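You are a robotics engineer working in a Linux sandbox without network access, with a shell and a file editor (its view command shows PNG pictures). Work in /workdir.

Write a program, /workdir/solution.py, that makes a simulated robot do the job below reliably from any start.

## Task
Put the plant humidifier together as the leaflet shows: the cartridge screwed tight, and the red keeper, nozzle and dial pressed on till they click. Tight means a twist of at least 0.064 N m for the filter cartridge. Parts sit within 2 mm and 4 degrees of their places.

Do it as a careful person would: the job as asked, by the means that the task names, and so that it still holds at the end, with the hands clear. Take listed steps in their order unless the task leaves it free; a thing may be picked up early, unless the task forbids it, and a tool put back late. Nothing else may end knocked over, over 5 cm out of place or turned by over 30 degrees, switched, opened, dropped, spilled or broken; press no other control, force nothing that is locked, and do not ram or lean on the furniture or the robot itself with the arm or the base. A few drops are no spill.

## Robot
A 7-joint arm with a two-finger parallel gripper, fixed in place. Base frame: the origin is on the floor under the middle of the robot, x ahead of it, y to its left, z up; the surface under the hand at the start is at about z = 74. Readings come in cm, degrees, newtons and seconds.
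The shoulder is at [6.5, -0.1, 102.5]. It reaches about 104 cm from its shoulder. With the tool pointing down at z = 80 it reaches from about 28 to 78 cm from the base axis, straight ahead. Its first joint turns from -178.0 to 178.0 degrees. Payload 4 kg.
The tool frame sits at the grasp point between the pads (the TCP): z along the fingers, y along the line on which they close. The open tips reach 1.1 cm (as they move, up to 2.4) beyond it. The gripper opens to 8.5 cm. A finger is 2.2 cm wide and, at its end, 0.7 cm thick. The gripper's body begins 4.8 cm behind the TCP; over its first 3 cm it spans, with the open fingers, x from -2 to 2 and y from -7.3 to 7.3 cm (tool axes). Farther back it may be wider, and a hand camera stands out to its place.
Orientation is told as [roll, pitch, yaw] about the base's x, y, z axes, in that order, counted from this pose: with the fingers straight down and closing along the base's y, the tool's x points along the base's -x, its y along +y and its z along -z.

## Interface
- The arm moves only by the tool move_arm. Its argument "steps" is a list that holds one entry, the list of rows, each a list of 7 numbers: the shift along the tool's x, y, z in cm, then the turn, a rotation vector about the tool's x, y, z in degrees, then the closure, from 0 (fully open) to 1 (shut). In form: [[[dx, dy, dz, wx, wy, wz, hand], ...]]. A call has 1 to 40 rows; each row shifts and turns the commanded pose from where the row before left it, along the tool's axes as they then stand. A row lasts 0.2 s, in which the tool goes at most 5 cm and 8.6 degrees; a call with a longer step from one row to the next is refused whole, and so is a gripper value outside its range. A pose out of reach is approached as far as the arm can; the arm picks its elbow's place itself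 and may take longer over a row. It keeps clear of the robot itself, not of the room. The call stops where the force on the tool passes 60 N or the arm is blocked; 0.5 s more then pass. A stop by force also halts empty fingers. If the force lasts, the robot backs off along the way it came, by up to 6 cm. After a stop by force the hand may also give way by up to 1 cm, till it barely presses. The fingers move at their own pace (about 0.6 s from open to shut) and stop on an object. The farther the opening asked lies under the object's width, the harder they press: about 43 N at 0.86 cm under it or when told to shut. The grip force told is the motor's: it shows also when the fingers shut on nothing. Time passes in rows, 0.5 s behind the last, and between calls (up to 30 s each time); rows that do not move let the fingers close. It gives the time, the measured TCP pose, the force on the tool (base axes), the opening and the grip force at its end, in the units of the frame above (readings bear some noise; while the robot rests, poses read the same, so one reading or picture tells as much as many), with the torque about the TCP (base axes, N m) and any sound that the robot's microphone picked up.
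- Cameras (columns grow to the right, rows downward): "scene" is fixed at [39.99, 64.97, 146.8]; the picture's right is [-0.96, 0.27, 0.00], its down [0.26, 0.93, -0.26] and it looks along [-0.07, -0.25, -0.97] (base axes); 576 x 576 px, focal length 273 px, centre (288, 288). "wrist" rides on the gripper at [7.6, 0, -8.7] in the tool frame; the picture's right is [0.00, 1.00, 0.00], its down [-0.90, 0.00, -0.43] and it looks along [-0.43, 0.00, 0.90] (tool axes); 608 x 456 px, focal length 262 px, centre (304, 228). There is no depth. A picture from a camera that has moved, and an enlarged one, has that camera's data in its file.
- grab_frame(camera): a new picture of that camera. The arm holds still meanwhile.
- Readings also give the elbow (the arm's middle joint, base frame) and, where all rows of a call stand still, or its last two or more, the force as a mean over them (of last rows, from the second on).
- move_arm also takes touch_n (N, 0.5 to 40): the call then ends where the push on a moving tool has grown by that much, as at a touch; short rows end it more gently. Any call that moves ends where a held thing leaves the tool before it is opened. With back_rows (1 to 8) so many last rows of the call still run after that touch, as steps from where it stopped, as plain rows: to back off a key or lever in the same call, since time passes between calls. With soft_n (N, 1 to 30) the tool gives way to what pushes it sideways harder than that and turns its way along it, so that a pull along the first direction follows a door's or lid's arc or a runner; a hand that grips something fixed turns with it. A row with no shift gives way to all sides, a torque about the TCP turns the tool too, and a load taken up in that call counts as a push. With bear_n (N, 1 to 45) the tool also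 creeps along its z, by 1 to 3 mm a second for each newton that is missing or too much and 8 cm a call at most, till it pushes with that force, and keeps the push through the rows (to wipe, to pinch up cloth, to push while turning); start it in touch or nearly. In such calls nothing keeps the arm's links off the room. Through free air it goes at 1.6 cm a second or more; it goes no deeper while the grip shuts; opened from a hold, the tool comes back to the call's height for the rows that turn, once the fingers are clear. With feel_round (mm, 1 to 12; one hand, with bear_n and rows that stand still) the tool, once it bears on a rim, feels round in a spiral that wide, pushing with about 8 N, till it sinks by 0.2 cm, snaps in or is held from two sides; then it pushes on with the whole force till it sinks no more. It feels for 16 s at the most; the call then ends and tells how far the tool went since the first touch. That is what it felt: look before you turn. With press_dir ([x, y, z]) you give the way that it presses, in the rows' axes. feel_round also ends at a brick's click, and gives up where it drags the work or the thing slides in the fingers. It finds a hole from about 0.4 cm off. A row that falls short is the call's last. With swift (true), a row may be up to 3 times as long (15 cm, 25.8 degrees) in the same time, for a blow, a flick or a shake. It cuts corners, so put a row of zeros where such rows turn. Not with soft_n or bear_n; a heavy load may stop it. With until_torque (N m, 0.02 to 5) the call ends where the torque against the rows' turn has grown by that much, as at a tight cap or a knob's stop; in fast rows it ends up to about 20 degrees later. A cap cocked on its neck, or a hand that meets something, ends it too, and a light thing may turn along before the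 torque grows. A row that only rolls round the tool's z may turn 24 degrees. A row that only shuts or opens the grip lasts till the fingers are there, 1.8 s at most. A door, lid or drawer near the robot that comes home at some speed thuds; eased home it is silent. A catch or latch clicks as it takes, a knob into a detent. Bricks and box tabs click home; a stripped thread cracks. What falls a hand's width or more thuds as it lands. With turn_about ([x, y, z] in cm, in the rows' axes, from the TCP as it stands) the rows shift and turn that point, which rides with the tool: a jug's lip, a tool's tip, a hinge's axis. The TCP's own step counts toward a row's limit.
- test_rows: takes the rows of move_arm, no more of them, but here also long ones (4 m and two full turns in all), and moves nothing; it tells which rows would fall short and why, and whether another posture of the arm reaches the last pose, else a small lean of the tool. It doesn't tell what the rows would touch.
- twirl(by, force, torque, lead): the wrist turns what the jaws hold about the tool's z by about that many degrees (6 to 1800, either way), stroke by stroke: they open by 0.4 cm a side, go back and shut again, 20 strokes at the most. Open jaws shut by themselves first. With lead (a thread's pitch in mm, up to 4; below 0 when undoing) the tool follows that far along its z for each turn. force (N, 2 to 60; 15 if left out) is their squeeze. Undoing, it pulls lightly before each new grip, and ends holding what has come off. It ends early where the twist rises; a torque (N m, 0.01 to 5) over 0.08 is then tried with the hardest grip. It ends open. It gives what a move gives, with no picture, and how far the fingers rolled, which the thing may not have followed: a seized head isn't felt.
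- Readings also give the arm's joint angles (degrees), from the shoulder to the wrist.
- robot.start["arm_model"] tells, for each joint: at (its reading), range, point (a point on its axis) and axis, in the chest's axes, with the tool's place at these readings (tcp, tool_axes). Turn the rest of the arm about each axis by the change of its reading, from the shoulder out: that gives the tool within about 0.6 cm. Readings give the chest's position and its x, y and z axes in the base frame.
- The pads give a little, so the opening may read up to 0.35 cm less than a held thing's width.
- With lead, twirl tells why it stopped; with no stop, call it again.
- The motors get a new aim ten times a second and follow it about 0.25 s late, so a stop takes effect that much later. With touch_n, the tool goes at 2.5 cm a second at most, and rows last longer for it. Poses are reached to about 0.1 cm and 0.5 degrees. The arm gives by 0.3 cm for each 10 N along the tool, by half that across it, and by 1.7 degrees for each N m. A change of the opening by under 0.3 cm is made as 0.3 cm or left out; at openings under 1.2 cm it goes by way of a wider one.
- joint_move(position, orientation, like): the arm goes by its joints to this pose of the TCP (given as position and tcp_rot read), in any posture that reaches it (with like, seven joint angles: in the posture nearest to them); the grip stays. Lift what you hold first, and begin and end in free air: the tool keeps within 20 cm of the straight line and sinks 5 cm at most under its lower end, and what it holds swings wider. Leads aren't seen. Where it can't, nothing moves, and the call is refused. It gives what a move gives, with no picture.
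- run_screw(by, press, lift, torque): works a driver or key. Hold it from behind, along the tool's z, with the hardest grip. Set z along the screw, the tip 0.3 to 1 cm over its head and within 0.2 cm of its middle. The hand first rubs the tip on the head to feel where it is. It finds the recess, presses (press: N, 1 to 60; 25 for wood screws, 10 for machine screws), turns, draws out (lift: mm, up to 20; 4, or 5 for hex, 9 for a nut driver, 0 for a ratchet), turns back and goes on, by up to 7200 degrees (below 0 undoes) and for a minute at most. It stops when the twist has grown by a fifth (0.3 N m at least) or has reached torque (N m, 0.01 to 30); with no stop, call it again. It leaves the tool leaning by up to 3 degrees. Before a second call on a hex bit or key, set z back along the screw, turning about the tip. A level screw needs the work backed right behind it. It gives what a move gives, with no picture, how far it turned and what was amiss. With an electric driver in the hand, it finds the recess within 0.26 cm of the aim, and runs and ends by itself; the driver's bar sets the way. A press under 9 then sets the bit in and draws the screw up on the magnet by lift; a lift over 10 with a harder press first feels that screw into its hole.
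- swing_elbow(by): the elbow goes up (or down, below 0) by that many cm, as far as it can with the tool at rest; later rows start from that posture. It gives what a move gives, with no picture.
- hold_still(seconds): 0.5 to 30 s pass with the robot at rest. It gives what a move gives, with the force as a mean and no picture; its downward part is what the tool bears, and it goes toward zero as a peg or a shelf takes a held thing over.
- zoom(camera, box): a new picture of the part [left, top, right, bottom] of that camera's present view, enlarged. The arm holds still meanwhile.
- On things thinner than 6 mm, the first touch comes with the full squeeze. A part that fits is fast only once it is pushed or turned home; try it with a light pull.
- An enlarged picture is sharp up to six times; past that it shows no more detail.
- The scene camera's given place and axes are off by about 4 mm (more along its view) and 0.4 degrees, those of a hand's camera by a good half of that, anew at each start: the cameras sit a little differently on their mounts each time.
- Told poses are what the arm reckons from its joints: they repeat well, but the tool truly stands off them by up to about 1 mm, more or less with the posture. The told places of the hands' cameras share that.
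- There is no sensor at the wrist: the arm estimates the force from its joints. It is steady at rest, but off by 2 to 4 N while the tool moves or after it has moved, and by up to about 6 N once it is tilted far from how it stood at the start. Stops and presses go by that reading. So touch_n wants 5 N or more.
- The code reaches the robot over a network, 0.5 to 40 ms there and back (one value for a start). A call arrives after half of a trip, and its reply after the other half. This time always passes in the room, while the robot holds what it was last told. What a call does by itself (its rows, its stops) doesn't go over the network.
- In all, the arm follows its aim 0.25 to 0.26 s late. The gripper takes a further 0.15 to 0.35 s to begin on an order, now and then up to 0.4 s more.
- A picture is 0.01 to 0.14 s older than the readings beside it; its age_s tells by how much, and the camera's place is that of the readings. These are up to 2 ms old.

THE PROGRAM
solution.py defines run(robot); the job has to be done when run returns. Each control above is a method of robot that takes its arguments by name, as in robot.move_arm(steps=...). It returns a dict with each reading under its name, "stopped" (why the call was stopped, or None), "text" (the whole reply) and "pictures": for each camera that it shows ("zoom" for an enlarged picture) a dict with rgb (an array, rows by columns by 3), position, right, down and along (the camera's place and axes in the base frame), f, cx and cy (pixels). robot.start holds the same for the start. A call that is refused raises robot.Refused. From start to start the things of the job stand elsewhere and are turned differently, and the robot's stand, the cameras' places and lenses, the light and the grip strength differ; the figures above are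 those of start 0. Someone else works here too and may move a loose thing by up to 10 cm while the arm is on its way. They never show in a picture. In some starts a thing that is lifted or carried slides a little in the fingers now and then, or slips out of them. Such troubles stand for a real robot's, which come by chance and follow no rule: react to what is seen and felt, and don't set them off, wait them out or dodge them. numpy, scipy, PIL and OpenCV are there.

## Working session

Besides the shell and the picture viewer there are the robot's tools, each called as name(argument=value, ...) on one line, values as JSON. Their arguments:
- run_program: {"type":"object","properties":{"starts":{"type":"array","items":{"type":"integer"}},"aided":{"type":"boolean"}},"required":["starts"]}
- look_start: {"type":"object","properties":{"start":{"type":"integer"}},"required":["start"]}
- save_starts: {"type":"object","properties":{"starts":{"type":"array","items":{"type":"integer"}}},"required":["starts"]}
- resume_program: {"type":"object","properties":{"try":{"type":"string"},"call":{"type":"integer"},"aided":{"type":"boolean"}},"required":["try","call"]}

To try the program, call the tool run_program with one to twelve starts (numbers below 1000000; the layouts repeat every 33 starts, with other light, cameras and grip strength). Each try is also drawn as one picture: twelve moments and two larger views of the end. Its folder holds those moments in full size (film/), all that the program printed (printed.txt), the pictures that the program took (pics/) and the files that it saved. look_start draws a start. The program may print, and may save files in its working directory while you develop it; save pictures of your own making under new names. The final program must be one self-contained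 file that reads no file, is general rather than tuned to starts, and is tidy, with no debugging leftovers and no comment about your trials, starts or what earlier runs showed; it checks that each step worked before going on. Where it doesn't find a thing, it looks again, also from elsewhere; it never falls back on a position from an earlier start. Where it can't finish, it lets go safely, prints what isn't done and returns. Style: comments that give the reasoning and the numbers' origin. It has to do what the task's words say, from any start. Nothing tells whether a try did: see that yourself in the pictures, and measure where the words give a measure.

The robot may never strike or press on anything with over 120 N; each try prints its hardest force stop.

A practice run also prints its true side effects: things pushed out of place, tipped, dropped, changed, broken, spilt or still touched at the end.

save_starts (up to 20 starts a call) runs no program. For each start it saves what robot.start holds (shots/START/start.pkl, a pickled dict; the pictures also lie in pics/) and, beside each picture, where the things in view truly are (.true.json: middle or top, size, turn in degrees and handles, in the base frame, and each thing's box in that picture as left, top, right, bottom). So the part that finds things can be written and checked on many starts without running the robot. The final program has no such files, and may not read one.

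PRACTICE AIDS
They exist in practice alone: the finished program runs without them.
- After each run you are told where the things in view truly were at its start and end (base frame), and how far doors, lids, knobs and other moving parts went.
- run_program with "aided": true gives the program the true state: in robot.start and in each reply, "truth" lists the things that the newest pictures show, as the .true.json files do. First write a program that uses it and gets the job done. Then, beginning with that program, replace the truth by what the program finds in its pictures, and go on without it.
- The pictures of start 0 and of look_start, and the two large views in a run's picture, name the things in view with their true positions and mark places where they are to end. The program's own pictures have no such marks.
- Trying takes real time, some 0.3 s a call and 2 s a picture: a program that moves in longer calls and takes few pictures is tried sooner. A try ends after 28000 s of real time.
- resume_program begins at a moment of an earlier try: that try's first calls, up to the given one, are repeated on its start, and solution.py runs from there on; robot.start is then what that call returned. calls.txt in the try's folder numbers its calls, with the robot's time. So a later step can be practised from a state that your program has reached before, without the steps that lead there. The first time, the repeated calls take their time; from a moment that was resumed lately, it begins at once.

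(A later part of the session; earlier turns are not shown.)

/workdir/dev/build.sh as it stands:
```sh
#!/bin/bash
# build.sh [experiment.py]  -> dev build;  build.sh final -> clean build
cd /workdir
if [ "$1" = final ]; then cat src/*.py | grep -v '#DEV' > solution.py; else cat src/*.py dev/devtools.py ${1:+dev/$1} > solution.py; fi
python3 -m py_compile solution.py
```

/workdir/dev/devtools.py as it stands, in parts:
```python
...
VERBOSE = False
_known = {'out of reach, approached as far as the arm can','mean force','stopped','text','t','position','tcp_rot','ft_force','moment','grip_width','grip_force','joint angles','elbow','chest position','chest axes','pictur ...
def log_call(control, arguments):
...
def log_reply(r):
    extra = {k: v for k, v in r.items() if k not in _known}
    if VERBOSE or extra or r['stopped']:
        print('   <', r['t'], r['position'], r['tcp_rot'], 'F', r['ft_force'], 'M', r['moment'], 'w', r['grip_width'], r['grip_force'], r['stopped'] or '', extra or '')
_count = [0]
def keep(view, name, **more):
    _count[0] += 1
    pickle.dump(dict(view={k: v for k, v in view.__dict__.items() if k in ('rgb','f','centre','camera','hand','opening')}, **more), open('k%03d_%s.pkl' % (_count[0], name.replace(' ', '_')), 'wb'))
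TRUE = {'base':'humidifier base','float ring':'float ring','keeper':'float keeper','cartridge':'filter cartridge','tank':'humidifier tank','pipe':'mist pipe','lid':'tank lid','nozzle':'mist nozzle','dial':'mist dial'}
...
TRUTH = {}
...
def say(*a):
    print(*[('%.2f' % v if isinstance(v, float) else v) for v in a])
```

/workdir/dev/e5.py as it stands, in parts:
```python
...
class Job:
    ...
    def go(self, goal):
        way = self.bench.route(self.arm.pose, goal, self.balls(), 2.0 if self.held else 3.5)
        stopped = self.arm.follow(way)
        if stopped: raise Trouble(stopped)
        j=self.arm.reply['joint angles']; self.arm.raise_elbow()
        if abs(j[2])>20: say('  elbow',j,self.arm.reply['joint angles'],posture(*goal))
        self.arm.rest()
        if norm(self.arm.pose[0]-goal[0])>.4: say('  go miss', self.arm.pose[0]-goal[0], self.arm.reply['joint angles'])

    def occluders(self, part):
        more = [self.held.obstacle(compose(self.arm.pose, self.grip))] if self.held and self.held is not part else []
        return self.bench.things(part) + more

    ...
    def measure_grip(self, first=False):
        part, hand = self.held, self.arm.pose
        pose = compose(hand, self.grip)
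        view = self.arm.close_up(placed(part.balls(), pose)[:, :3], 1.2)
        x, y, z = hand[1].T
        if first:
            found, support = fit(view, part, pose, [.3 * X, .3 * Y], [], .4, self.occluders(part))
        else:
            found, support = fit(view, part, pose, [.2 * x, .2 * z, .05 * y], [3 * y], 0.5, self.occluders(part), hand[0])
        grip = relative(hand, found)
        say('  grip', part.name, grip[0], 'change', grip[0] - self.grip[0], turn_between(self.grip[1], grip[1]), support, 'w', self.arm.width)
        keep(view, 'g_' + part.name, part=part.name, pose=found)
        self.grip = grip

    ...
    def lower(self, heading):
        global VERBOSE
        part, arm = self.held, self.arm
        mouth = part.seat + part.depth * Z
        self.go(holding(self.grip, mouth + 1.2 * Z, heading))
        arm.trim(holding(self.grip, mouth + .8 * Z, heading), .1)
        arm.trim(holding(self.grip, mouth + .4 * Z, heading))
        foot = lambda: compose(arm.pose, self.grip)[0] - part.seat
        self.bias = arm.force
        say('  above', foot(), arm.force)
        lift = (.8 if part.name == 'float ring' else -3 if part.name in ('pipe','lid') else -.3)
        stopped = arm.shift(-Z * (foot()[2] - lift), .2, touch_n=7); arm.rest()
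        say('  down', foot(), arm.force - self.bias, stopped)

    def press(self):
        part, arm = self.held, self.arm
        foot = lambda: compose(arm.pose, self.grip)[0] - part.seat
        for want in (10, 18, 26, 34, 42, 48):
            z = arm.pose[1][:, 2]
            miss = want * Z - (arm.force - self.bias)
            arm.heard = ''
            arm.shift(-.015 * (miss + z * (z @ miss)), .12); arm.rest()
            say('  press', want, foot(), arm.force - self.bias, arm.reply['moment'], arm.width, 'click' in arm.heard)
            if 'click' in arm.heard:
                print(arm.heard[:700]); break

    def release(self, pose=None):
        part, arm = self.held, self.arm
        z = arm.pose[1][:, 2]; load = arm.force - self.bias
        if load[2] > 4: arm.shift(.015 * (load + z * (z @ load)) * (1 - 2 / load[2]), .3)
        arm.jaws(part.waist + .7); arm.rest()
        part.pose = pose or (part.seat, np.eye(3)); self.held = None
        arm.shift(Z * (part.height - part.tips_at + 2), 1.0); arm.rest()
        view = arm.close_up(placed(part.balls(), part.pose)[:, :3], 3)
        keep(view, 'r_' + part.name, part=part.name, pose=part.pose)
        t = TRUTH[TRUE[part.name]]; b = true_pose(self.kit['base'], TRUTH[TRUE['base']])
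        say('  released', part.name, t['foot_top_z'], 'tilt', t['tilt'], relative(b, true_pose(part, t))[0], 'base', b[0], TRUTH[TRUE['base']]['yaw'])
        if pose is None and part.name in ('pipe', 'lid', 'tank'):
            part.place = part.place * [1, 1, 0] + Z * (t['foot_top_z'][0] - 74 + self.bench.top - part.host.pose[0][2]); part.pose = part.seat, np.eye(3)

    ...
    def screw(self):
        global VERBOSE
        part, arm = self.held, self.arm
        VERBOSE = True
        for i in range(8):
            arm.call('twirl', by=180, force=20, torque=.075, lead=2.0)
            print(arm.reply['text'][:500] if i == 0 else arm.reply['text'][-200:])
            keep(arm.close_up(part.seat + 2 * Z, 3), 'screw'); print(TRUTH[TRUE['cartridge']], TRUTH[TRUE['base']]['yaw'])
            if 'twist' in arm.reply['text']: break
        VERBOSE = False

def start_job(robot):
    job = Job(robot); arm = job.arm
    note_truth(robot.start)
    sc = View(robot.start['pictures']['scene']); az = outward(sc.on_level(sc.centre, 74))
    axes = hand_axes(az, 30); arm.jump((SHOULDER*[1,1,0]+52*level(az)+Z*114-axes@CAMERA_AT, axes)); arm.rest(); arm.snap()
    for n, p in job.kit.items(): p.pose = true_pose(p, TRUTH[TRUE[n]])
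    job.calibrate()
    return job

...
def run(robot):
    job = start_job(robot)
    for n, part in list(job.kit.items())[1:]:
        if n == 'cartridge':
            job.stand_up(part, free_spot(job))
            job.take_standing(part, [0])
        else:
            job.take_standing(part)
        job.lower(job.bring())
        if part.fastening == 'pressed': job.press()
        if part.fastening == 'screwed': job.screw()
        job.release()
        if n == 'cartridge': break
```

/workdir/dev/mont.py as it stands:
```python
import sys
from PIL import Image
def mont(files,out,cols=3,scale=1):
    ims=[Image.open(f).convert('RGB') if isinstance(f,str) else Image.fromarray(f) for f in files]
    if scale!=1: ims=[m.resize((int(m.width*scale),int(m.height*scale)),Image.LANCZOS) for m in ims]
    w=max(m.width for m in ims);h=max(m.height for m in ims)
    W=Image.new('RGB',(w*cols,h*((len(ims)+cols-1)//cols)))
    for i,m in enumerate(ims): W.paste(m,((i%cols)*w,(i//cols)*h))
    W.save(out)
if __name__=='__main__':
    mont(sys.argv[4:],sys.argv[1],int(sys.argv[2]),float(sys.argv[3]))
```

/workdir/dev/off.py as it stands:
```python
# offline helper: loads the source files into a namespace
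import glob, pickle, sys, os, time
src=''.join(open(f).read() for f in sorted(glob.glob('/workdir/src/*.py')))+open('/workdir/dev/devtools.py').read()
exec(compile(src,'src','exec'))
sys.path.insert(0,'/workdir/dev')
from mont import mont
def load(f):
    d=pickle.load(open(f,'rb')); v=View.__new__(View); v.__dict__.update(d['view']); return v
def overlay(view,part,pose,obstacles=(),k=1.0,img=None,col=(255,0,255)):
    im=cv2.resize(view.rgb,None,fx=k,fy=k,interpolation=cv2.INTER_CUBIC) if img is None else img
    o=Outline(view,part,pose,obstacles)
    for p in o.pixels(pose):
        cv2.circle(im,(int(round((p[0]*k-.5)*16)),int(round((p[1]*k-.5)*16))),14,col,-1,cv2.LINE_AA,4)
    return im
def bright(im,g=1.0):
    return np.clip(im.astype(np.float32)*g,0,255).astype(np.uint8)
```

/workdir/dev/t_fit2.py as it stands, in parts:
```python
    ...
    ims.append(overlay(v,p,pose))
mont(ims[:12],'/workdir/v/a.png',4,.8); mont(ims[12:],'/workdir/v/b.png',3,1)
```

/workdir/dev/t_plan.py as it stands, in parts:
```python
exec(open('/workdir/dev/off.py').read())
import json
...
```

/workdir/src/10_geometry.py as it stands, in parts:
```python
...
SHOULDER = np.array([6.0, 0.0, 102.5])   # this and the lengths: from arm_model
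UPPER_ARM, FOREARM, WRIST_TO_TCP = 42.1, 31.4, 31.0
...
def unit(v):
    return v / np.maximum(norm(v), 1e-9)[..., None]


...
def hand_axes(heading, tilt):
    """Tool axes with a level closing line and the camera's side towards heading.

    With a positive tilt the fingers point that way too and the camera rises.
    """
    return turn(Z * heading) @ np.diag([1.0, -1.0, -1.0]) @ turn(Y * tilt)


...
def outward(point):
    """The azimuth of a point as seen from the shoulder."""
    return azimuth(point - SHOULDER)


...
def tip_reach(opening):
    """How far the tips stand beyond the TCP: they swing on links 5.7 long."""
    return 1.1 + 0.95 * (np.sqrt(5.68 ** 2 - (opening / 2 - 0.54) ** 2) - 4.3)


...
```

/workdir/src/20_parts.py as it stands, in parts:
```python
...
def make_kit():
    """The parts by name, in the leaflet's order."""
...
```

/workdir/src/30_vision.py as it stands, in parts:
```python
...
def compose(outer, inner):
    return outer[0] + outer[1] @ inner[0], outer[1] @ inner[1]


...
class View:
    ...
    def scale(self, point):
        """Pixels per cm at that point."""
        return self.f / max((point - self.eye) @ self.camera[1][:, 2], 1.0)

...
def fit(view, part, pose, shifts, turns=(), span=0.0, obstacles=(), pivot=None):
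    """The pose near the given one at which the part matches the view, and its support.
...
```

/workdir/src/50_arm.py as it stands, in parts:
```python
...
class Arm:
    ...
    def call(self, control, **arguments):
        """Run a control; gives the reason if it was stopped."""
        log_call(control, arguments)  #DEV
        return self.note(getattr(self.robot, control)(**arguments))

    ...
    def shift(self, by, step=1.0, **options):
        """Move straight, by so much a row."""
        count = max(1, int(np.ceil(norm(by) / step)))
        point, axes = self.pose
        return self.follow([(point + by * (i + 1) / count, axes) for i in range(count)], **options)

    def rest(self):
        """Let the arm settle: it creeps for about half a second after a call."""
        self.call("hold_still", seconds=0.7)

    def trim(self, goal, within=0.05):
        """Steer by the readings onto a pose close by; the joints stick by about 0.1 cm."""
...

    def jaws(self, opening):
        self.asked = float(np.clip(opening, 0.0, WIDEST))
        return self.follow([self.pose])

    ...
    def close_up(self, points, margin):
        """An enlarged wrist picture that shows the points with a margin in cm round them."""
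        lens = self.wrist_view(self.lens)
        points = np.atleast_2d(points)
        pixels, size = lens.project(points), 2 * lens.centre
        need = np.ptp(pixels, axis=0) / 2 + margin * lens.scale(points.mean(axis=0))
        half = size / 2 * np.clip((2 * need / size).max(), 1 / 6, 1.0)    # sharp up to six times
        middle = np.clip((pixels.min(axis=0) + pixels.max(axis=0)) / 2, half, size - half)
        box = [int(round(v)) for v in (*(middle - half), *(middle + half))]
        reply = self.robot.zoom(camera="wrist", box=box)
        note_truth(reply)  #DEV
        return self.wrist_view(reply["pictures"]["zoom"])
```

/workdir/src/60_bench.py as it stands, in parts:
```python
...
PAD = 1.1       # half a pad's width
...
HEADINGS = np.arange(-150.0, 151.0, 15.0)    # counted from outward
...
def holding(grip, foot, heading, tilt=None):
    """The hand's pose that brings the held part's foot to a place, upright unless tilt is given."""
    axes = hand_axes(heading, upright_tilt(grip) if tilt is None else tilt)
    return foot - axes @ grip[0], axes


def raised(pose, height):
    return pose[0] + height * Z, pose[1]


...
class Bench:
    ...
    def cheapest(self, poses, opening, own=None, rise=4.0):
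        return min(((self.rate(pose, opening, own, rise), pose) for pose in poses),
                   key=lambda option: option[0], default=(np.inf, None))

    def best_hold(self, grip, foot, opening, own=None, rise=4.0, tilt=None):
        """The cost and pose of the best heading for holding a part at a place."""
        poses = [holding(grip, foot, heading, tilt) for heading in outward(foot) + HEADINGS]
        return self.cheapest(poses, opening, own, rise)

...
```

run_program(starts=[0], aided=true)

```text
start 0: the program ran to its end; ended at 344 s after 164 calls; force stops 0; side effects: none; picture: runs/008_start0/film.png
truly, at the start (base frame, cm): humidifier base middle [35.5, 51.0, 77.0], turned -48.0 degrees; float ring middle [21.0, 43.7, 74.7], turned -84.0 degrees; humidifier tank middle [28.3, 64.7, 79.0], turned 41.0 degrees; mist pipe middle [64.3, 35.1, 81.5], turned 152.0 degrees; tank lid middle [45.0, 34.4, 75.4], turned 16.0 degrees; float keeper middle [21.9, 57.1, 74.7], turned 119.0 degrees; filter cartridge middle [40.3, 23.3, 75.3], turned 123.0 degrees; mist nozzle middle [53.3, 47.1, 75.3], turned -151.0 degrees; mist dial middle [69.9, 48.2, 74.9], turned -4.0 degrees; heat sink middle [6.4, 65.5, 75.5], turned 135.0 degrees; thumb knob middle [18.9, 69.5, 75.3], turned 135.0 degrees; heat sink middle [12.0, 71.1, 75.5], turned 135.0 degrees; light module middle [-1.8, 64.9, 74.9], turned 135.0 degrees; lamp shade middle [17.3, 76.7, 76.2], turned 135.0 degrees; thumb knob middle [24.2, 74.8, 75.3], turned 135.0 degrees
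truly, at the end (base frame, cm): humidifier base middle [35.5, 51.0, 77.0], turned -49.0 degrees; float ring middle [35.3, 55.0, 78.1], turned -30.0 degrees; humidifier tank middle [28.3, 64.7, 79.0], turned 41.0 degrees; mist pipe middle [64.3, 35.1, 81.5], turned 152.0 degrees; tank lid middle [45.0, 34.4, 75.4], turned 16.0 degrees; float keeper middle [35.3, 55.0, 80.0], turned 93.0 degrees; filter cartridge middle [39.4, 50.2, 79.0], turned -11.0 degrees; mist nozzle middle [53.3, 47.1, 75.3], turned -151.0 degrees; mist dial middle [69.9, 48.2, 74.9], turned -4.0 degrees; humidifier leaflet middle [58.5, 72.1, 87.3], turned -43.0 degrees; thumb knob middle [18.9, 69.5, 75.3], turned 135.0 degrees; thumb knob middle [24.2, 74.8, 75.3], turned 135.0 degrees; lamp shade middle [17.3, 76.7, 76.2], turned 135.0 degrees; heat sink middle [12.0, 71.1, 75.5], turned 135.0 degrees; lamp shade middle [22.6, 82.0, 76.2], turned 135.0 degrees; heat sink middle [6.4, 65.5, 75.5], turned 135.0 degrees
': 'filter cartridge', 'centre': [39.4, 50.2, 79.3], 'size': [2.6, 2.6, 3.2], 'yaw': -17.0, 'tilt': 0, 'foot_top_z': [77.7, 80.9]} -49.0
   > twirl {'by': 180, 'force': 20, 'torque': 0.075, 'lead': 2.0}
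   < 258.1 [39.4, 50.22, 82.21] [0.2, 0.2, 71.6] F [-0.4, 0.3, -0.5] M [0.07, 0.03, -0.17] w 3.84 0.1  {'fingers rolled': 180.0, 'strokes': 3}
.9, 30.4, 68.5, -27.1, 64.6, -147.4]
elbow: [17.99, 32.0, 126.99]
chest position: [-0.01, -0.0, 102.48]
chest axes: [[1.0, 0.0, 0.0], [0.0, 1.0, 0.0], [0.0, 0.0, 1.0]]
fingers rolled: 180.0
strokes: 3
{'name': 'filter cartridge', 'centre': [39.4, 50.1, 79.2], 'size': [2.6, 2.6, 3.2], 'yaw': 162.0, 'tilt': 0, 'foot_top_z': [77.6, 80.8]} -49.0
   > twirl {'by': 180, 'force': 20, 'torque': 0.075, 'lead': 2.0}
   < 282.8 [39.43, 50.24, 82.19] [0.2, 0.0, 71.7] F [-0.3, 0.1, -0.2] M [0.1, -0.06, -0.01] w 3.84 0.1  {'fingers rolled': 180.0, 'strokes': 3}
.7, 29.5, 68.7, -26.4, 64.1, -147.6]
elbow: [18.21, 31.88, 127.1]
chest position: [-0.01, -0.0, 102.48]
chest axes: [[1.0, 0.0, 0.0], [0.0, 1.0, 0.0], [0.0, 0.0, 1.0]]
fingers rolled: 180.0
strokes: 3
{'name': 'filter cartridge', 'centre': [39.4, 50.1, 79.1], 'size': [2.6, 2.6, 3.2], 'yaw': -18.0, 'tilt': 0, 'foot_top_z': [77.5, 80.7]} -49.0
   > twirl {'by': 180, 'force': 20, 'torque': 0.075, 'lead': 2.0}
   < 307.3 [39.43, 50.24, 82.21] [0.2, -0.2, 71.4] F [-0.4, -0.2, -0.3] M [0.21, -0.05, -0.05] w 3.84 0.0  {'fingers rolled': 180.0, 'strokes': 3}
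5, 29.0, 68.9, -26.0, 63.7, -148.1]
elbow: [18.32, 31.71, 127.32]
chest position: [-0.01, -0.0, 102.48]
chest axes: [[1.0, 0.0, 0.0], [0.0, 1.0, 0.0], [0.0, 0.0, 1.0]]
fingers rolled: 180.0
strokes: 3
{'name': 'filter cartridge', 'centre': [39.4, 50.1, 79.1], 'size': [2.6, 2.6, 3.2], 'yaw': 162.0, 'tilt': 0, 'foot_top_z': [77.5, 80.7]} -49.0
   > twirl {'by': 180, 'force': 20, 'torque': 0.075, 'lead': 2.0}
   < 338.8 [39.41, 50.26, 82.21] [-0.1, -0.4, 79.6] F [0.3, 0.5, -0.3] M [0.09, 0.01, -0.03] w 3.84 0.0 the twist at the wrist rose to the torque asked for {'fingers rolled': 147.0, 'strokes': 4}
7.6]
chest position: [-0.01, -0.0, 102.48]
chest axes: [[1.0, 0.0, 0.0], [0.0, 1.0, 0.0], [0.0, 0.0, 1.0]]
fingers rolled: 147.0
strokes: 4
stopped: the twist at the wrist rose to the torque asked for
{'name': 'filter cartridge', 'centre': [39.4, 50.2, 79.0], 'size': [2.6, 2.6, 3.2], 'yaw': -11.0, 'tilt': 0, 'foot_top_z': [77.4, 80.6]} -49.0
  released cartridge [77.4, 80.6] tilt 0 [-0.02  3.16  3.4 ] base [37.31 52.57 74.  ] -49.00
```

```bash
cd /workdir && cut -c1-600 $(ls -d runs/*_start0 | tail -1)/printed.txt
```

```text
  cal [-0.11  0.23  0.29] 0.68 -138.00 0.00
  cal [-0.13  0.17  0.35] 0.77 -138.06 0.00
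  elbow [44.7, 52.6, -27.9, 60.9, 17.9, 70.6, 80.5] [48.2, 51.1, -19.4, 61.1, 10.6, 69.6, 84.8] [56.79 49.46  0.   61.77 -5.35 69.07 94.4 ]
  cal [-0.22 -0.02  0.3 ] 0.75 -137.70 90.00
  elbow [74.6, 51.0, 28.6, 62.9, -18.0, 70.3, -80.2] [72.0, 50.2, 22.7, 62.7, -13.1, 69.6, -83.1] [ 61.73  49.46   0.    61.77   5.35  69.07 -94.4 ]
  cal [0.11 0.16 0.3 ] 0.76 -138.27 -90.00
  mount [ 0.13 -0.02  0.23] [-0.13  0.04 -0.01] base [-0.03  0.07  0.08] resid [-0.03 -0.02  0.03 -0.01  0.01 -0.03  0.02  0.03 -0.    0.02 -0.02 -0.01]
take float ring 0.43 0 0.00
  measure float ring [0.02 0.05 0.  ] [0. 0. 0.] 0.70 vs truth [0.02 0.05 0.08]
  took float ring 2.16 37.70 miss [-0.   -0.02  0.05] [ 0.4 -0.3  0.4]
bring float ring 0.41 60.02
  peek 2 0 0
  elbow [51.4, 53.3, -20.1, 63.9, 17.8, 65.5, 50.9] [56.0, 52.3, -10.1, 63.5, 9.1, 65.2, 56.2] [60.67 51.71  0.   63.68  0.39 64.8  61.29]
  grip float ring [ 0.01 -0.03  2.83] change [-0.03 -0.03 -0.01] [ 0.3 -0.1 -0. ] 0.62 w 2.16
  measure base [-0.02 -0.07  0.  ] [ 0.    0.   -0.03] 0.62 vs truth [-0.05  0.01  0.08]
  above [0.01 0.02 3.13] [-0.8 -0.8  0.6]
  down [-0.01 -0.02  0.87] [ 0.3  1.3 -0.6] None
  released float ring [77.4, 78.8] tilt 0 [ 0.02 -3.24  3.4 ] base [37.28 52.61 74.  ] -48.00
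take keeper 0.39 5 15.00
  measure keeper [-0.01  0.07  0.  ] [0. 0. 0.] 0.82 vs truth [-0.01  0.07  0.08]
  took keeper 1.36 39.10 miss [-0.06 -0.03 -0.05] [0.  0.  0.9]
bring keeper 0.24 -0.05
  peek 2 0 0
  grip keeper [-0.3   0.05  2.97] change [-0.16 -0.01  0.18] [-0.13  0.   -0.  ] 0.36 w 1.36
  measure base [-0.05  0.06  0.  ] [0.   0.   0.27] 0.66 vs truth [-0.1   0.06  0.08]
  above [ 0.01 -0.02  1.19] [-0.4 -0.4  0.4]
   < 107.5 [35.01, 55.04, 82.73] [0.2, 5.2, -117.6] F [-1.3, -1.1, 0.9] M [0.24, -0.29, -0.1] w 1.36 39.4 stopped in row 7: the force on the tool changed by as much as was asked; the commanded pose now lies on the row's line, as far along as the tool got {'stopped in row 7': "the force on the tool changed by as much as was asked; the commanded pose now lies on the row's line, as far along as the tool got"}
  down [ 0.   -0.02  0.5 ] [-0.6 -0.2  0. ] stopped in row 7: the force on the tool changed by as much as was asked; the commanded pose now lies on the row's line, as far along as the tool got
  press 10 [ 0.02 -0.02  0.49] [-1.4 -1.6  4.6] [0.2, -0.24, -0.1] 1.36 False
  press 18 [ 0.02 -0.02  0.49] [-2.6 -3.8 10.3] [0.15, -0.23, -0.1] 1.36 False
  press 26 [0.11 0.1  0.38] [-1.9 -2.6 13.3] [0.12, -0.35, -0.12] 1.40 False
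  press 34 [ 0.13  0.11 -0.08] [-2.4 -2.8 16.9] [0.12, -0.34, -0.09] 1.40 False
  press 42 [ 0.18  0.15 -0.2 ] [-3.8 -5.8 25.4] [0.06, -0.3, -0.11] 1.36 False
  press 48 [ 0.24  0.25 -0.59] [-2.8 -7.2 29.5] [0.1, -0.32, -0.05] 1.36 False
  released keeper [79.3, 80.7] tilt 0 [ 0.02 -3.24  5.3 ] base [37.28 52.61 74.  ] -48.00
stand 0.11 1 -50
  measure cartridge [ 0.13 -0.06  0.  ] [-0.13  0.    0.  ] 0.47 vs truth [ 0.13 -0.06  0.08]
  took cartridge 2.60 35.50 miss [ 0.04  0.04 -0.01] [-2.   0.4  0.8]
  elbow [9.5, 46.5, -28.6, 138.3, 28.7, -27.5, 29.2] [20.5, 42.8, -13.5, 138.6, 44.0, -33.8, 11.2] [ 30.7   41.53   0.   139.06  52.12 -40.56   0.72]
  grip cartridge [-0.83  0.06  3.18] change [-0.03 -0.    0.12] [0.   0.22 0.  ] 0.27 w 2.60
   < 161.1 [32.05, 33.84, 77.04] [0.3, 40.3, -96.4] F [-1.1, -0.5, 1.8] M [0.07, -0.16, -0.19] w 2.6 34.8 stopped in row 5: the force on the tool changed by as much as was asked; the commanded pose now lies on the row's line, as far along as the tool got {'stopped in row 5': "the force on the tool changed by as much as was asked; the commanded pose now lies on the row's line, as far along as the tool got"}
  down [ 0.04 -0.05 -0.01] [0.6 0.1 0.2] stopped in row 5: the force on the tool changed by as much as was asked; the commanded pose now lies on the row's line, as far along as the tool got
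  released cartridge [74.0, 77.2] tilt 0 [15.42  9.53  0.  ] base [37.28 52.61 74.  ] -48.00
take cartridge 0.25 0 0.00
  elbow [37.0, 36.9, -24.1, 104.3, 21.1, 43.5, -19.1] [42.2, 35.5, -16.1, 104.6, 14.1, 42.1, -12.8] [ 53.37  33.98   0.   105.34  -0.    40.68  -0.  ]
  measure cartridge [-0.05  0.    0.  ] [0. 0. 0.] 0.51 vs truth [0.   0.11 0.08]
  took cartridge 2.55 42.00 miss [ 0.06 -0.    0.04] [ 0.2 -1.1  0.8]
bring cartridge 0.25 74.98
  peek 2 0 2
  elbow [38.9, 53.5, -34.9, 65.4, 29.2, 69.6, 58.8] [44.2, 50.7, -22.1, 65.8, 18.2, 66.9, 65.4] [54.54 48.33  0.   66.83 -0.22 64.8  77.02]
  grip cartridge [-0.09 -0.03  4.68] change [-0.04  0.01  0.13] [ 0.59 -0.44  0.  ] 0.53 w 2.55
  measure base [ 0.05 -0.01  0.  ] [ 0.    0.   -0.08] 0.51 vs truth [-0.05  0.06  0.08]
  elbow [46.8, 52.4, -21.4, 65.8, 19.2, 65.1, 63.1] [51.3, 51.0, -11.4, 66.2, 10.5, 63.7, 68.5] [56.81 50.37  0.   66.28  0.58 63.49 74.4 ]
  above [0.03 0.05 1.38] [-0.3 -0.7 -0.6]
   < 205.5 [39.37, 50.34, 82.45] [0.2, -0.4, -48.3] F [-1.2, -0.9, 0.2] M [0.22, -0.27, 0.01] w 2.55 41.9 stopped in row 9: the force on the tool changed by as much as was asked; the commanded pose now lies on the row's line, as far along as the tool got {'stopped in row 9': "the force on the tool changed by as much as was asked; the commanded pose now lies on the row's line, as far along as the tool got"}
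  down [ 0.07 -0.04  0.38] [-1.   0.3  0.4] stopped in row 9: the force on the tool changed by as much as was asked; the commanded pose now lies on the row's line, as far along as the tool got
   > twirl {'by': 180, 'force': 20, 'torque': 0.075, 'lead': 2.0}
   < 216.1 [39.34, 50.38, 82.37] [-0.1, 0.4, 131.8] F [-0.3, -0.1, -0.3] M [0.13, 0.03, 0.04] w 3.84 0.0  {'fingers rolled': 180.0, 'strokes': 2}
t: 216.1
position: [39.34, 50.38, 82.37]
tcp_rot: [-0.1, 0.4, 131.8]
ft_force: [-0.3, -0.1, -0.3]
mean force: [0.78, -0.45, 0.1]
moment: [0.13, 0.03, 0.04]
grip_width: 3.84
grip_force: 0.0
joint angles: [67.5, 52.7, 22.8, 68.2, -19.8, 62.9, -92.1]
elbow: [19.4, 30.8, 127.8]
chest position: [-0.01, -0.0, 102.48]
chest axes: [[1.0, 0.0, 0.0], [0.0, 1.0, 0.0], [0.0, 0.0, 1.0]]
fingers rolled: 180.0
strokes: 2
{'name': 'filter cartridge', 'centre': [39.4, 50.2, 79.3], 'size': [2.6, 2.6, 3.2], 'yaw': 163.0, 'tilt': 0, 'foot_top_z': [77.7, 80.9]} -48.0
   > twirl {'by': 180, 'force': 20, 'torque': 0.075, 'lead': 2.0}
   < 233.7 [39.4, 50.28, 82.27] [-0.2, 0.2, 71.8] F [-0.1, -0.7, 0.6] M [0.31, -0.08, -0.18] w 3.84 0.1  {'fingers rolled': 180.0, 'strokes': 2}
4.1, 31.7, 68.5, -27.8, 64.8, -147.0]
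elbow: [17.58, 32.3, 126.9]
chest position: [-0.01, -0.0, 102.48]
chest axes: [[1.0, 0.0, 0.0], [0.0, 1.0, 0.0], [0.0, 0.0, 1.0]]
fingers rolled: 180.0
strokes: 2
{'name': 'filter cartridge', 'centre': [39.4, 50.2, 79.3], 'size': [2.6, 2.6, 3.2], 'yaw': -17.0, 'tilt': 0, 'foot_top_z': [77.7, 80.9]} -49.0
   > twirl {'by': 180, 'force': 20, 'torque': 0.075, 'lead': 2.0}
   < 258.1 [39.4, 50.22, 82.21] [0.2, 0.2, 71.6] F [-0.4, 0.3, -0.5] M [0.07, 0.03, -0.17] w 3.84 0.1  {'fingers rolled': 180.0, 'strokes': 3}
.9, 30.4, 68.5, -27.1, 64.6, -147.4]
elbow: [17.99, 32.0, 126.99]
chest position: [-0.01, -0.0, 102.48]
chest axes: [[1.0, 0.0, 0.0], [0.0, 1.0, 0.0], [0.0, 0.0, 1.0]]
fingers rolled: 180.0
strokes: 3
{'name': 'filter cartridge', 'centre': [39.4, 50.1, 79.2], 'size': [2.6, 2.6, 3.2], 'yaw': 162.0, 'tilt': 0, 'foot_top_z': [77.6, 80.8]} -49.0
   > twirl {'by': 180, 'force': 20, 'torque': 0.075, 'lead': 2.0}
   < 282.8 [39.43, 50.24, 82.19] [0.2, 0.0, 71.7] F [-0.3, 0.1, -0.2] M [0.1, -0.06, -0.01] w 3.84 0.1  {'fingers rolled': 180.0, 'strokes': 3}
.7, 29.5, 68.7, -26.4, 64.1, -147.6]
elbow: [18.21, 31.88, 127.1]
chest position: [-0.01, -0.0, 102.48]
chest axes: [[1.0, 0.0, 0.0], [0.0, 1.0, 0.0], [0.0, 0.0, 1.0]]
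fingers rolled: 180.0
strokes: 3
{'name': 'filter cartridge', 'centre': [39.4, 50.1, 79.1], 'size': [2.6, 2.6, 3.2], 'yaw': -18.0, 'tilt': 0, 'foot_top_z': [77.5, 80.7]} -49.0
   > twirl {'by': 180, 'force': 20, 'torque': 0.075, 'lead': 2.0}
   < 307.3 [39.43, 50.24, 82.21] [0.2, -0.2, 71.4] F [-0.4, -0.2, -0.3] M [0.21, -0.05, -0.05] w 3.84 0.0  {'fingers rolled': 180.0, 'strokes': 3}
5, 29.0, 68.9, -26.0, 63.7, -148.1]
elbow: [18.32, 31.71, 127.32]
chest position: [-0.01, -0.0, 102.48]
chest axes: [[1.0, 0.0, 0.0], [0.0, 1.0, 0.0], [0.0, 0.0, 1.0]]
fingers rolled: 180.0
strokes: 3
{'name': 'filter cartridge', 'centre': [39.4, 50.1, 79.1], 'size': [2.6, 2.6, 3.2], 'yaw': 162.0, 'tilt': 0, 'foot_top_z': [77.5, 80.7]} -49.0
   > twirl {'by': 180, 'force': 20, 'torque': 0.075, 'lead': 2.0}
   < 338.8 [39.41, 50.26, 82.21] [-0.1, -0.4, 79.6] F [0.3, 0.5, -0.3] M [0.09, 0.01, -0.03] w 3.84 0.0 the twist at the wrist rose to the torque asked for {'fingers rolled': 147.0, 'strokes': 4}
7.6]
chest position: [-0.01, -0.0, 102.48]
chest axes: [[1.0, 0.0, 0.0], [0.0, 1.0, 0.0], [0.0, 0.0, 1.0]]
fingers rolled: 147.0
strokes: 4
stopped: the twist at the wrist rose to the torque asked for
{'name': 'filter cartridge', 'centre': [39.4, 50.2, 79.0], 'size': [2.6, 2.6, 3.2], 'yaw': -11.0, 'tilt': 0, 'foot_top_z': [77.4, 80.6]} -49.0
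  released cartridge [77.4, 80.6] tilt 0 [-0.02  3.16  3.4 ] base [37.31 52.57 74.  ] -49.00
```

```bash
cd /workdir && cat > dev/show.py <<'EOF'
exec(open('/workdir/dev/off.py').read())
kit=make_kit(); ims=[]
for f in sys.argv[2:]:
    d=pickle.load(open(f,'rb')); v=load(f)
    try: im=overlay(v,kit[d['part']],d['pose'])
    except Exception as e: im=v.rgb.copy()
    cv2.putText(im,f.split('/')[-1][:-4],(5,20),0,.6,(255,255,0),1); ims.append(im)
c=int(sys.argv[1]); mont(ims,'/workdir/v/a.png',c,min(1,3/c))
EOF
python3 dev/show.py 3 runs/008_start0/k*_g_* runs/008_start0/k*_m_cart*
```

```text
(no output)
```

View /workdir/v/a.png

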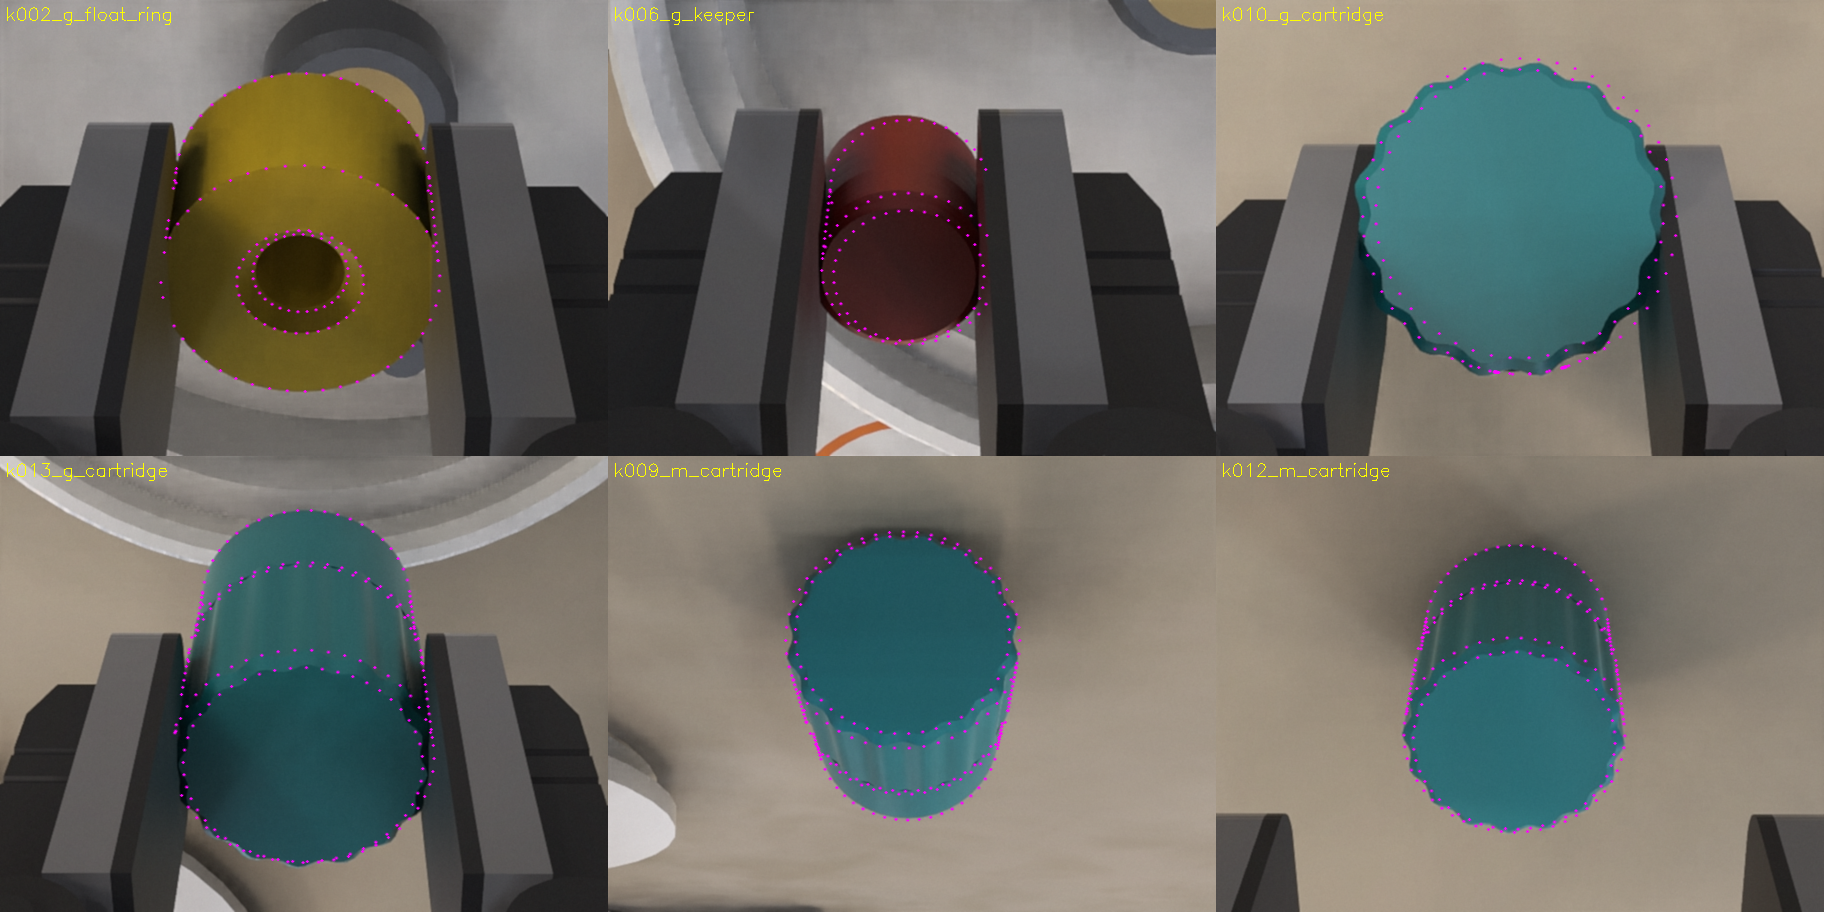

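```bash
cd /workdir
python3 - <<'EOF'
s=open('src/50_arm.py').read()
s=s.replace('''        half = size / 2 * np.clip((2 * need / size).max(), 1 / 6, 1.0)    # sharp up to six times
''','''        # Sharp up to six times; over 55 pixels a cm would show only the parts' flutes.
        least = max(1 / 6, lens.scale(points.mean(axis=0)) / 55.0)
        half = size / 2 * min(1.0, max((2 * need / size).max(), least))
''')
s=s.replace('''> 20.0:''','''> 35.0:''')
s=s.replace('''    def jaws(self''','''    def give(self, force):
        """How far the tool yields to a force; shoulder, elbow and wrist act as springs."""
        point, axes = self.pose
        levers = point - SHOULDER, point - self.reply["elbow"], WRIST_TO_TCP * axes[:, 2]
        return sum(softness * np.cross(np.cross(lever, force), lever)
                   for softness, lever in zip((5e-6, 5e-6, 8e-6), levers))

    def jaws(self''')
open('src/50_arm.py','w').write(s)

s=open('dev/devtools.py').read()
s=s.replace("""    extra = {k: v for k, v in r.items() if k not in _known}
    if VERBOSE or extra or r['stopped']:
        print('   <', r['t'], r['position'], r['tcp_rot'], 'F', r['ft_force'], 'M', r['moment'], 'w', r['grip_width'], r['grip_force'], r['stopped'] or '', extra or '')""",
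"""    extra = [l[:110] for l in r['text'].split('\\n') if l.split(':')[0] not in _known and 'changed by as much' not in l and l.strip()]
    if VERBOSE or (extra and r['t'] > 0):
        print('   <', r['t'], r['position'], r['tcp_rot'], 'F', r.get('mean force', r['ft_force']), 'M', r['moment'], 'w', r['grip_width'], r['grip_force'], extra or '')""")
s=s.replace("_known = {'out","_known = {'out").replace("'stopped','text'","'text'")
open('dev/devtools.py','w').write(s)

s=open('dev/e5.py').read()
s=s.replace("found, support = fit(view, part, pose, [.2 * x, .2 * z, .05 * y], [3 * y], 0.5, self.occluders(part), hand[0])",
"ray = unit(pose[0] + pose[1][:, 2] * part.tips_at - view.eye); found, support = fit(view, part, pose, [.2 * np.cross(y, ray), .1 * y, .15 * ray], [2 * y], 0.4, self.occluders(part), hand[0])")
s=s.replace("if abs(j[2])>20","if abs(j[2])>35")
i=s.index("    def press(self)"); j=s.index("    def release(")
s=s[:i]+'''    def press(self, wants=(6, 12, 18, 24), foot=None):
        part, arm = self.held, self.arm
        foot = foot or (lambda: compose(arm.pose, self.grip)[0] - part.seat)
        for want in wants:
            miss = want * Z - (arm.force - self.bias)
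            arm.heard = ''
            d = -arm.give(miss)
            arm.shift(d, .12); arm.rest()
            say('  press', want, 'cmd', d, foot(), arm.force - self.bias, arm.width)
            if 'click' in arm.heard: break

    def thumb(self, part):
        arm = self.arm
        top = part.seat + part.height * Z
        options = []
        for tilt in np.arange(-40, 46, 5):
            edge = np.array([-PAD * np.sign(tilt), 0, tip_reach(0)])
            grip = edge, hand_axes(0, tilt).T
            c, pose = self.bench.best_hold(grip, top, 0, None if 0 else None, 2.5) if 0 else self.bench.cheapest([holding(grip, top + .5 * Z, h) for h in outward(top) + HEADINGS], 0, None, 2)
            options.append((c + abs(tilt) / 50, tilt, pose))
        c, tilt, pose = min(options, key=lambda o: o[0]); say('thumb', c, tilt)
        arm.shift(2 * Z); arm.jaws(0)
        self.go(raised(pose, 1.5)); arm.trim(raised(pose, .6), .1); self.bias = arm.force
        arm.shift(-1.4 * Z, .2, touch_n=6); arm.rest()
        self.press((8, 16, 24, 32, 40, 46, 50), lambda: arm.pose[0] - pose[0] + .5 * Z)
        arm.shift(arm.give(arm.force - self.bias), .3); arm.shift(4 * Z); arm.jaws(5); arm.rest()
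        keep(arm.close_up(top, 3), 't_' + part.name, part=part.name, pose=part.pose); print(TRUTH[TRUE[part.name]])

'''+s[j:]
s=s.replace("""        if load[2] > 4: arm.shift(.015 * (load + z * (z @ load)) * (1 - 2 / load[2]), .3)""","""        if load[2] > 4: arm.shift(arm.give(load) * (1 - 2 / load[2]), .3)""")
i=s.index("        VERBOSE = True\n        for i in range(8)"); j=s.index("def start_job")
s=s[:i]+'''        arm.call('twirl', by=1500, force=20, torque=.078, lead=1.5)
        print(arm.reply['joint angles'])

'''+s[j:]
s=s.replace("        if n == 'cartridge': break\n","        if part.fastening == 'pressed': job.thumb(part)\n")
s=s.replace("arm.force - self.bias, stopped)","arm.force - self.bias, bool(stopped))")
open('dev/e5.py','w').write(s)
EOF
dev/build.sh e5.py
```

```text
(no output)
```

run_program(starts=[0], aided=true)

```text
start 0: the program crashed; ended at 290 s after 161 calls; force stops 0; side effects: none; picture: runs/009_start0/film.png
truly, at the start (base frame, cm): humidifier base middle [35.5, 51.0, 77.0], turned -48.0 degrees; float ring middle [21.0, 43.7, 74.7], turned -84.0 degrees; humidifier tank middle [28.3, 64.7, 79.0], turned 41.0 degrees; mist pipe middle [64.3, 35.1, 81.5], turned 152.0 degrees; tank lid middle [45.0, 34.4, 75.4], turned 16.0 degrees; float keeper middle [21.9, 57.1, 74.7], turned 119.0 degrees; filter cartridge middle [40.3, 23.3, 75.3], turned 123.0 degrees; mist nozzle middle [53.3, 47.1, 75.3], turned -151.0 degrees; mist dial middle [69.9, 48.2, 74.9], turned -4.0 degrees; heat sink middle [6.4, 65.5, 75.5], turned 135.0 degrees; thumb knob middle [18.9, 69.5, 75.3], turned 135.0 degrees; heat sink middle [12.0, 71.1, 75.5], turned 135.0 degrees; light module middle [-1.8, 64.9, 74.9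], turned 135.0 degrees; lamp shade middle [17.3, 76.7, 76.2], turned 135.0 degrees; thumb knob middle [24.2, 74.8, 75.3], turned 135.0 degrees
truly, at the end (base frame, cm): humidifier base middle [35.5, 50.8, 77.0], turned -49.0 degrees; float ring middle [35.2, 54.9, 78.1], turned -15.0 degrees; humidifier tank middle [28.3, 64.7, 79.0], turned 41.0 degrees; mist pipe middle [64.3, 35.1, 81.5], turned 152.0 degrees; tank lid middle [45.0, 34.4, 75.4], turned 16.0 degrees; float keeper middle [35.2, 54.8, 79.9], turned 91.0 degrees; filter cartridge middle [39.4, 50.0, 79.1], turned 20.0 degrees; mist nozzle middle [53.3, 47.1, 75.3], turned -151.0 degrees; mist dial middle [69.9, 48.2, 74.9], turned -4.0 degrees; humidifier leaflet middle [58.5, 72.1, 87.3], turned -43.0 degrees; thumb knob middle [18.9, 69.5, 75.3], turned 135.0 degrees; thumb knob middle [24.2, 74.8, 75.3], turned 135.0 degrees; lamp shade middle [17.3, 76.7, 76.2], turned 135.0 degrees; heat sink middle [12.0, 71.1, 75.5], turned 135.0 degrees; lamp shade middle [22.6, 82.0, 76.2], turned 135.0 degrees; heat sink middle [6.4, 65.5, 75.5], turned 135.0 degrees
] [ 2.4  6.1 26.7] 0.00
  press 50 cmd [-0.09 -0.14 -0.46] [-0.1  -0.14 -0.08] [ 3.5  6.3 31.2] 0.00
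{'name': 'float keeper', 'centre': [35.1, 55.0, 79.9], 'size': [1.4, 1.4, 1.4], 'yaw': 92.0, 'tilt': 0, 'foot_top_z': [79.2, 80.6]}
stand 0.11 1 -50
  measure cartridge [ 0.16 -0.09  0.  ] [0.03 0.   0.  ] 0.58 vs truth [ 0.16 -0.09  0.07]
  took cartridge 2.60 37.50 miss [-0.   -0.07 -0.05] [-1.9 -0.4  0.7]
  elbow [108.7, 50.4, 46.9, 140.1, 1.9, -23.8, -60.3] [87.3, 41.9, 15.7, 139.4, -42.0, -32.7, -12.3] [ 76.    41.42   0.   138.95 -52.29 -40.43  -0.45]
  grip cartridge [-0.91 -0.04  3.14] change [-0.03 -0.01  0.05] [-0.    0.58  0.  ] 0.50 w 2.60
  down [-0.    0.03  0.09] [ 0.3 -0.2  1.2] True
  released cartridge [74.0, 77.2] tilt 0 [15.28  9.53  0.  ] base [37.28 52.61 74.  ] -48.00
take cartridge 0.26 0 0.00
  measure cartridge [0.05 0.08 0.  ] [0. 0. 0.] 0.65 vs truth [0.01 0.08 0.07]
  took cartridge 2.55 42.30 miss [ 0.   -0.01  0.06] [1.  0.6 1.1]
bring cartridge 0.25 75.01
  peek 2 0 2
  grip cartridge [-0.08 -0.02  4.6 ] change [-0.06 -0.01  0.03] [ 0.24 -0.18 -0.  ] 0.61 w 2.55
  measure base [ 0.05 -0.02  0.  ] [0.   0.   0.06] 0.57 vs truth [-0.04  0.04  0.07]
  above [-0.02 -0.04  1.46] [-0.1  0.3  0.1]
  down [ 0.02 -0.05  0.46] [-0.1  0.1  1.6] True
   < 283.2 [39.35, 50.12, 82.18] [0.4, -0.4, 50.6] F [0.11, 0.3, -1.25] M [0.05, -0.04, 0.01] w 3.84 0.0 ['fingers rolled: 980.0', 'strokes: 6']
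[73.1, 54.5, 36.0, 69.9, -32.3, 64.9, -164.8]
  released cartridge [77.5, 80.7] tilt 0 [-0.02  3.16  3.5 ] base [37.31 52.37 74.  ] -49.00
take tank 0.05 5 0.00
Traceback (most recent call last):
  File "solution.py", line 1058, in run
    job.take_standing(part)
    ~~~~~~~~~~~~~~~~~^^^^^^
  File "solution.py", line 924, in take_standing
    self.take(part, lambda: holding(grip, part.pose[0], heading))
    ~~~~~~~~~^^^^^^^^^^^^^^^^^^^^^^^^^^^^^^^^^^^^^^^^^^^^^^^^^^^^
  File "solution.py", line 901, in take
    self.go(raised(grasp_for(), 4.0))
    ~~~~~~~^^^^^^^^^^^^^^^^^^^^^^^^^^
  File "solution.py", line 838, in go
    way = self.bench.route(self.arm.pose, goal, self.balls(), 2.0 if self.held else 3.5)
  File "solution.py", line 776, in route
    raise Trouble("no free way for the hand")
<run_path>.Trouble: no free way for the hand
```

```bash
cd /workdir; cut -c1-300 $(ls -d runs/*_start0 | tail -1)/printed.txt | tail -n +6 | head -n -14
```

```text
take float ring 0.43 0 0.00
  measure float ring [0.   0.05 0.  ] [0. 0. 0.] 0.71 vs truth [0.   0.05 0.07]
  took float ring 2.16 37.10 miss [-0.02  0.05  0.  ] [ 0.8 -0.3  0.3]
bring float ring 0.44 74.96
  peek 2 0 0
  grip float ring [-0.06 -0.03  2.81] change [-0.02 -0.06  0.02] [ 0.2  -0.07  0.  ] 0.72 w 2.16
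  measure base [-0.01 -0.03  0.  ] [0.   0.   0.24] 0.57 vs truth [-0.04  0.04  0.07]
  above [0.   0.02 3.1 ] [-0.2 -0.3  0. ]
  down [-0.03 -0.    0.82] [-0.2 -0.2  1.8] False
  released float ring [77.4, 78.8] tilt 0 [ 0.02 -3.24  3.4 ] base [37.28 52.61 74.  ] -48.00
take keeper 0.39 5 15.00
  measure keeper [0.01 0.07 0.  ] [0. 0. 0.] 0.72 vs truth [0.01 0.07 0.07]
  took keeper 1.36 39.50 miss [-0.01  0.04  0.02] [ 0.2 -0.3  0.2]
bring keeper 0.22 -0.01
  peek 2 0 0
  grip keeper [-0.23 -0.03  2.87] change [-0.02 -0.04  0.01] [ 0.03 -0.    0.  ] 0.71 w 1.36
  measure base [-0.05  0.01  0.  ] [0.   0.   0.12] 0.64 vs truth [-0.09  0.05  0.07]
  above [-0.04  0.01  1.21] [-0.1  0.   0.3]
  down [-0.    0.02  0.12] [0.2 0.2 1.2] True
  press 6 cmd [-0.02 -0.06 -0.11] [-0.02 -0.06  0.12] [0.7 1.3 3.3] 1.36
  press 12 cmd [-0.04 -0.08 -0.19] [-0.02 -0.06  0.11] [0.3 1.2 5.8] 1.36
  press 18 cmd [-0.07 -0.13 -0.27] [-0.03 -0.06  0.1 ] [1.8 2.7 8.9] 1.36
  press 24 cmd [-0.05 -0.14 -0.31] [-0.02 -0.06  0.09] [ 1.8  3.  12.5] 1.36
  released keeper [79.3, 80.7] tilt 0 [ 0.09 -3.17  5.3 ] base [37.28 52.61 74.  ] -48.00
thumb 0.33 0
  press 8 cmd [-0.05 -0.09 -0.18] [-0.03  0.    0.11] [-0.3  0.2  2.8] 0.00
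  press 16 cmd [-0.08 -0.14 -0.31] [-0.04 -0.02  0.1 ] [-0.2  1.3  6. ] 0.00
  press 24 cmd [-0.12 -0.17 -0.41] [-0.07 -0.04  0.08] [ 0.5  1.9 10.1] 0.00
   < 137.2 [34.99, 54.97, 83.03] [0.1, 1.3, -118.0] F [0.8, 3.6, 15.9] M [0.21, -0.08, -0.14] w 0.0 32.8 ['heard: snap']
  press 32 cmd [-0.12 -0.21 -0.49] [-0.07 -0.07 -0.03] [ 1.1  3.4 15.2] 0.00
  press 40 cmd [-0.13 -0.21 -0.54] [-0.09 -0.1  -0.04] [ 2.3  4.9 20.6] 0.00
  press 46 cmd [-0.1  -0.2  -0.53] [-0.1  -0.12 -0.05] [ 2.4  6.1 26.7] 0.00
  press 50 cmd [-0.09 -0.14 -0.46] [-0.1  -0.14 -0.08] [ 3.5  6.3 31.2] 0.00
{'name': 'float keeper', 'centre': [35.1, 55.0, 79.9], 'size': [1.4, 1.4, 1.4], 'yaw': 92.0, 'tilt': 0, 'foot_top_z': [79.2, 80.6]}
stand 0.11 1 -50
  measure cartridge [ 0.16 -0.09  0.  ] [0.03 0.   0.  ] 0.58 vs truth [ 0.16 -0.09  0.07]
  took cartridge 2.60 37.50 miss [-0.   -0.07 -0.05] [-1.9 -0.4  0.7]
  elbow [108.7, 50.4, 46.9, 140.1, 1.9, -23.8, -60.3] [87.3, 41.9, 15.7, 139.4, -42.0, -32.7, -12.3] [ 76.    41.42   0.   138.95 -52.29 -40.43  -0.45]
  grip cartridge [-0.91 -0.04  3.14] change [-0.03 -0.01  0.05] [-0.    0.58  0.  ] 0.50 w 2.60
  down [-0.    0.03  0.09] [ 0.3 -0.2  1.2] True
  released cartridge [74.0, 77.2] tilt 0 [15.28  9.53  0.  ] base [37.28 52.61 74.  ] -48.00
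take cartridge 0.26 0 0.00
  measure cartridge [0.05 0.08 0.  ] [0. 0. 0.] 0.65 vs truth [0.01 0.08 0.07]
  took cartridge 2.55 42.30 miss [ 0.   -0.01  0.06] [1.  0.6 1.1]
bring cartridge 0.25 75.01
  peek 2 0 2
  grip cartridge [-0.08 -0.02  4.6 ] change [-0.06 -0.01  0.03] [ 0.24 -0.18 -0.  ] 0.61 w 2.55
  measure base [ 0.05 -0.02  0.  ] [0.   0.   0.06] 0.57 vs truth [-0.04  0.04  0.07]
  above [-0.02 -0.04  1.46] [-0.1  0.3  0.1]
  down [ 0.02 -0.05  0.46] [-0.1  0.1  1.6] True
   < 283.2 [39.35, 50.12, 82.18] [0.4, -0.4, 50.6] F [0.11, 0.3, -1.25] M [0.05, -0.04, 0.01] w 3.84 0.0 ['fingers rolled: 980.0', 'strokes: 6']
[73.1, 54.5, 36.0, 69.9, -32.3, 64.9, -164.8]
  released cartridge [77.5, 80.7] tilt 0 [-0.02  3.16  3.5 ] base [37.31 52.37 74.  ] -49.00
take tank 0.05 5 0.00
Traceback (most recent call last):
```

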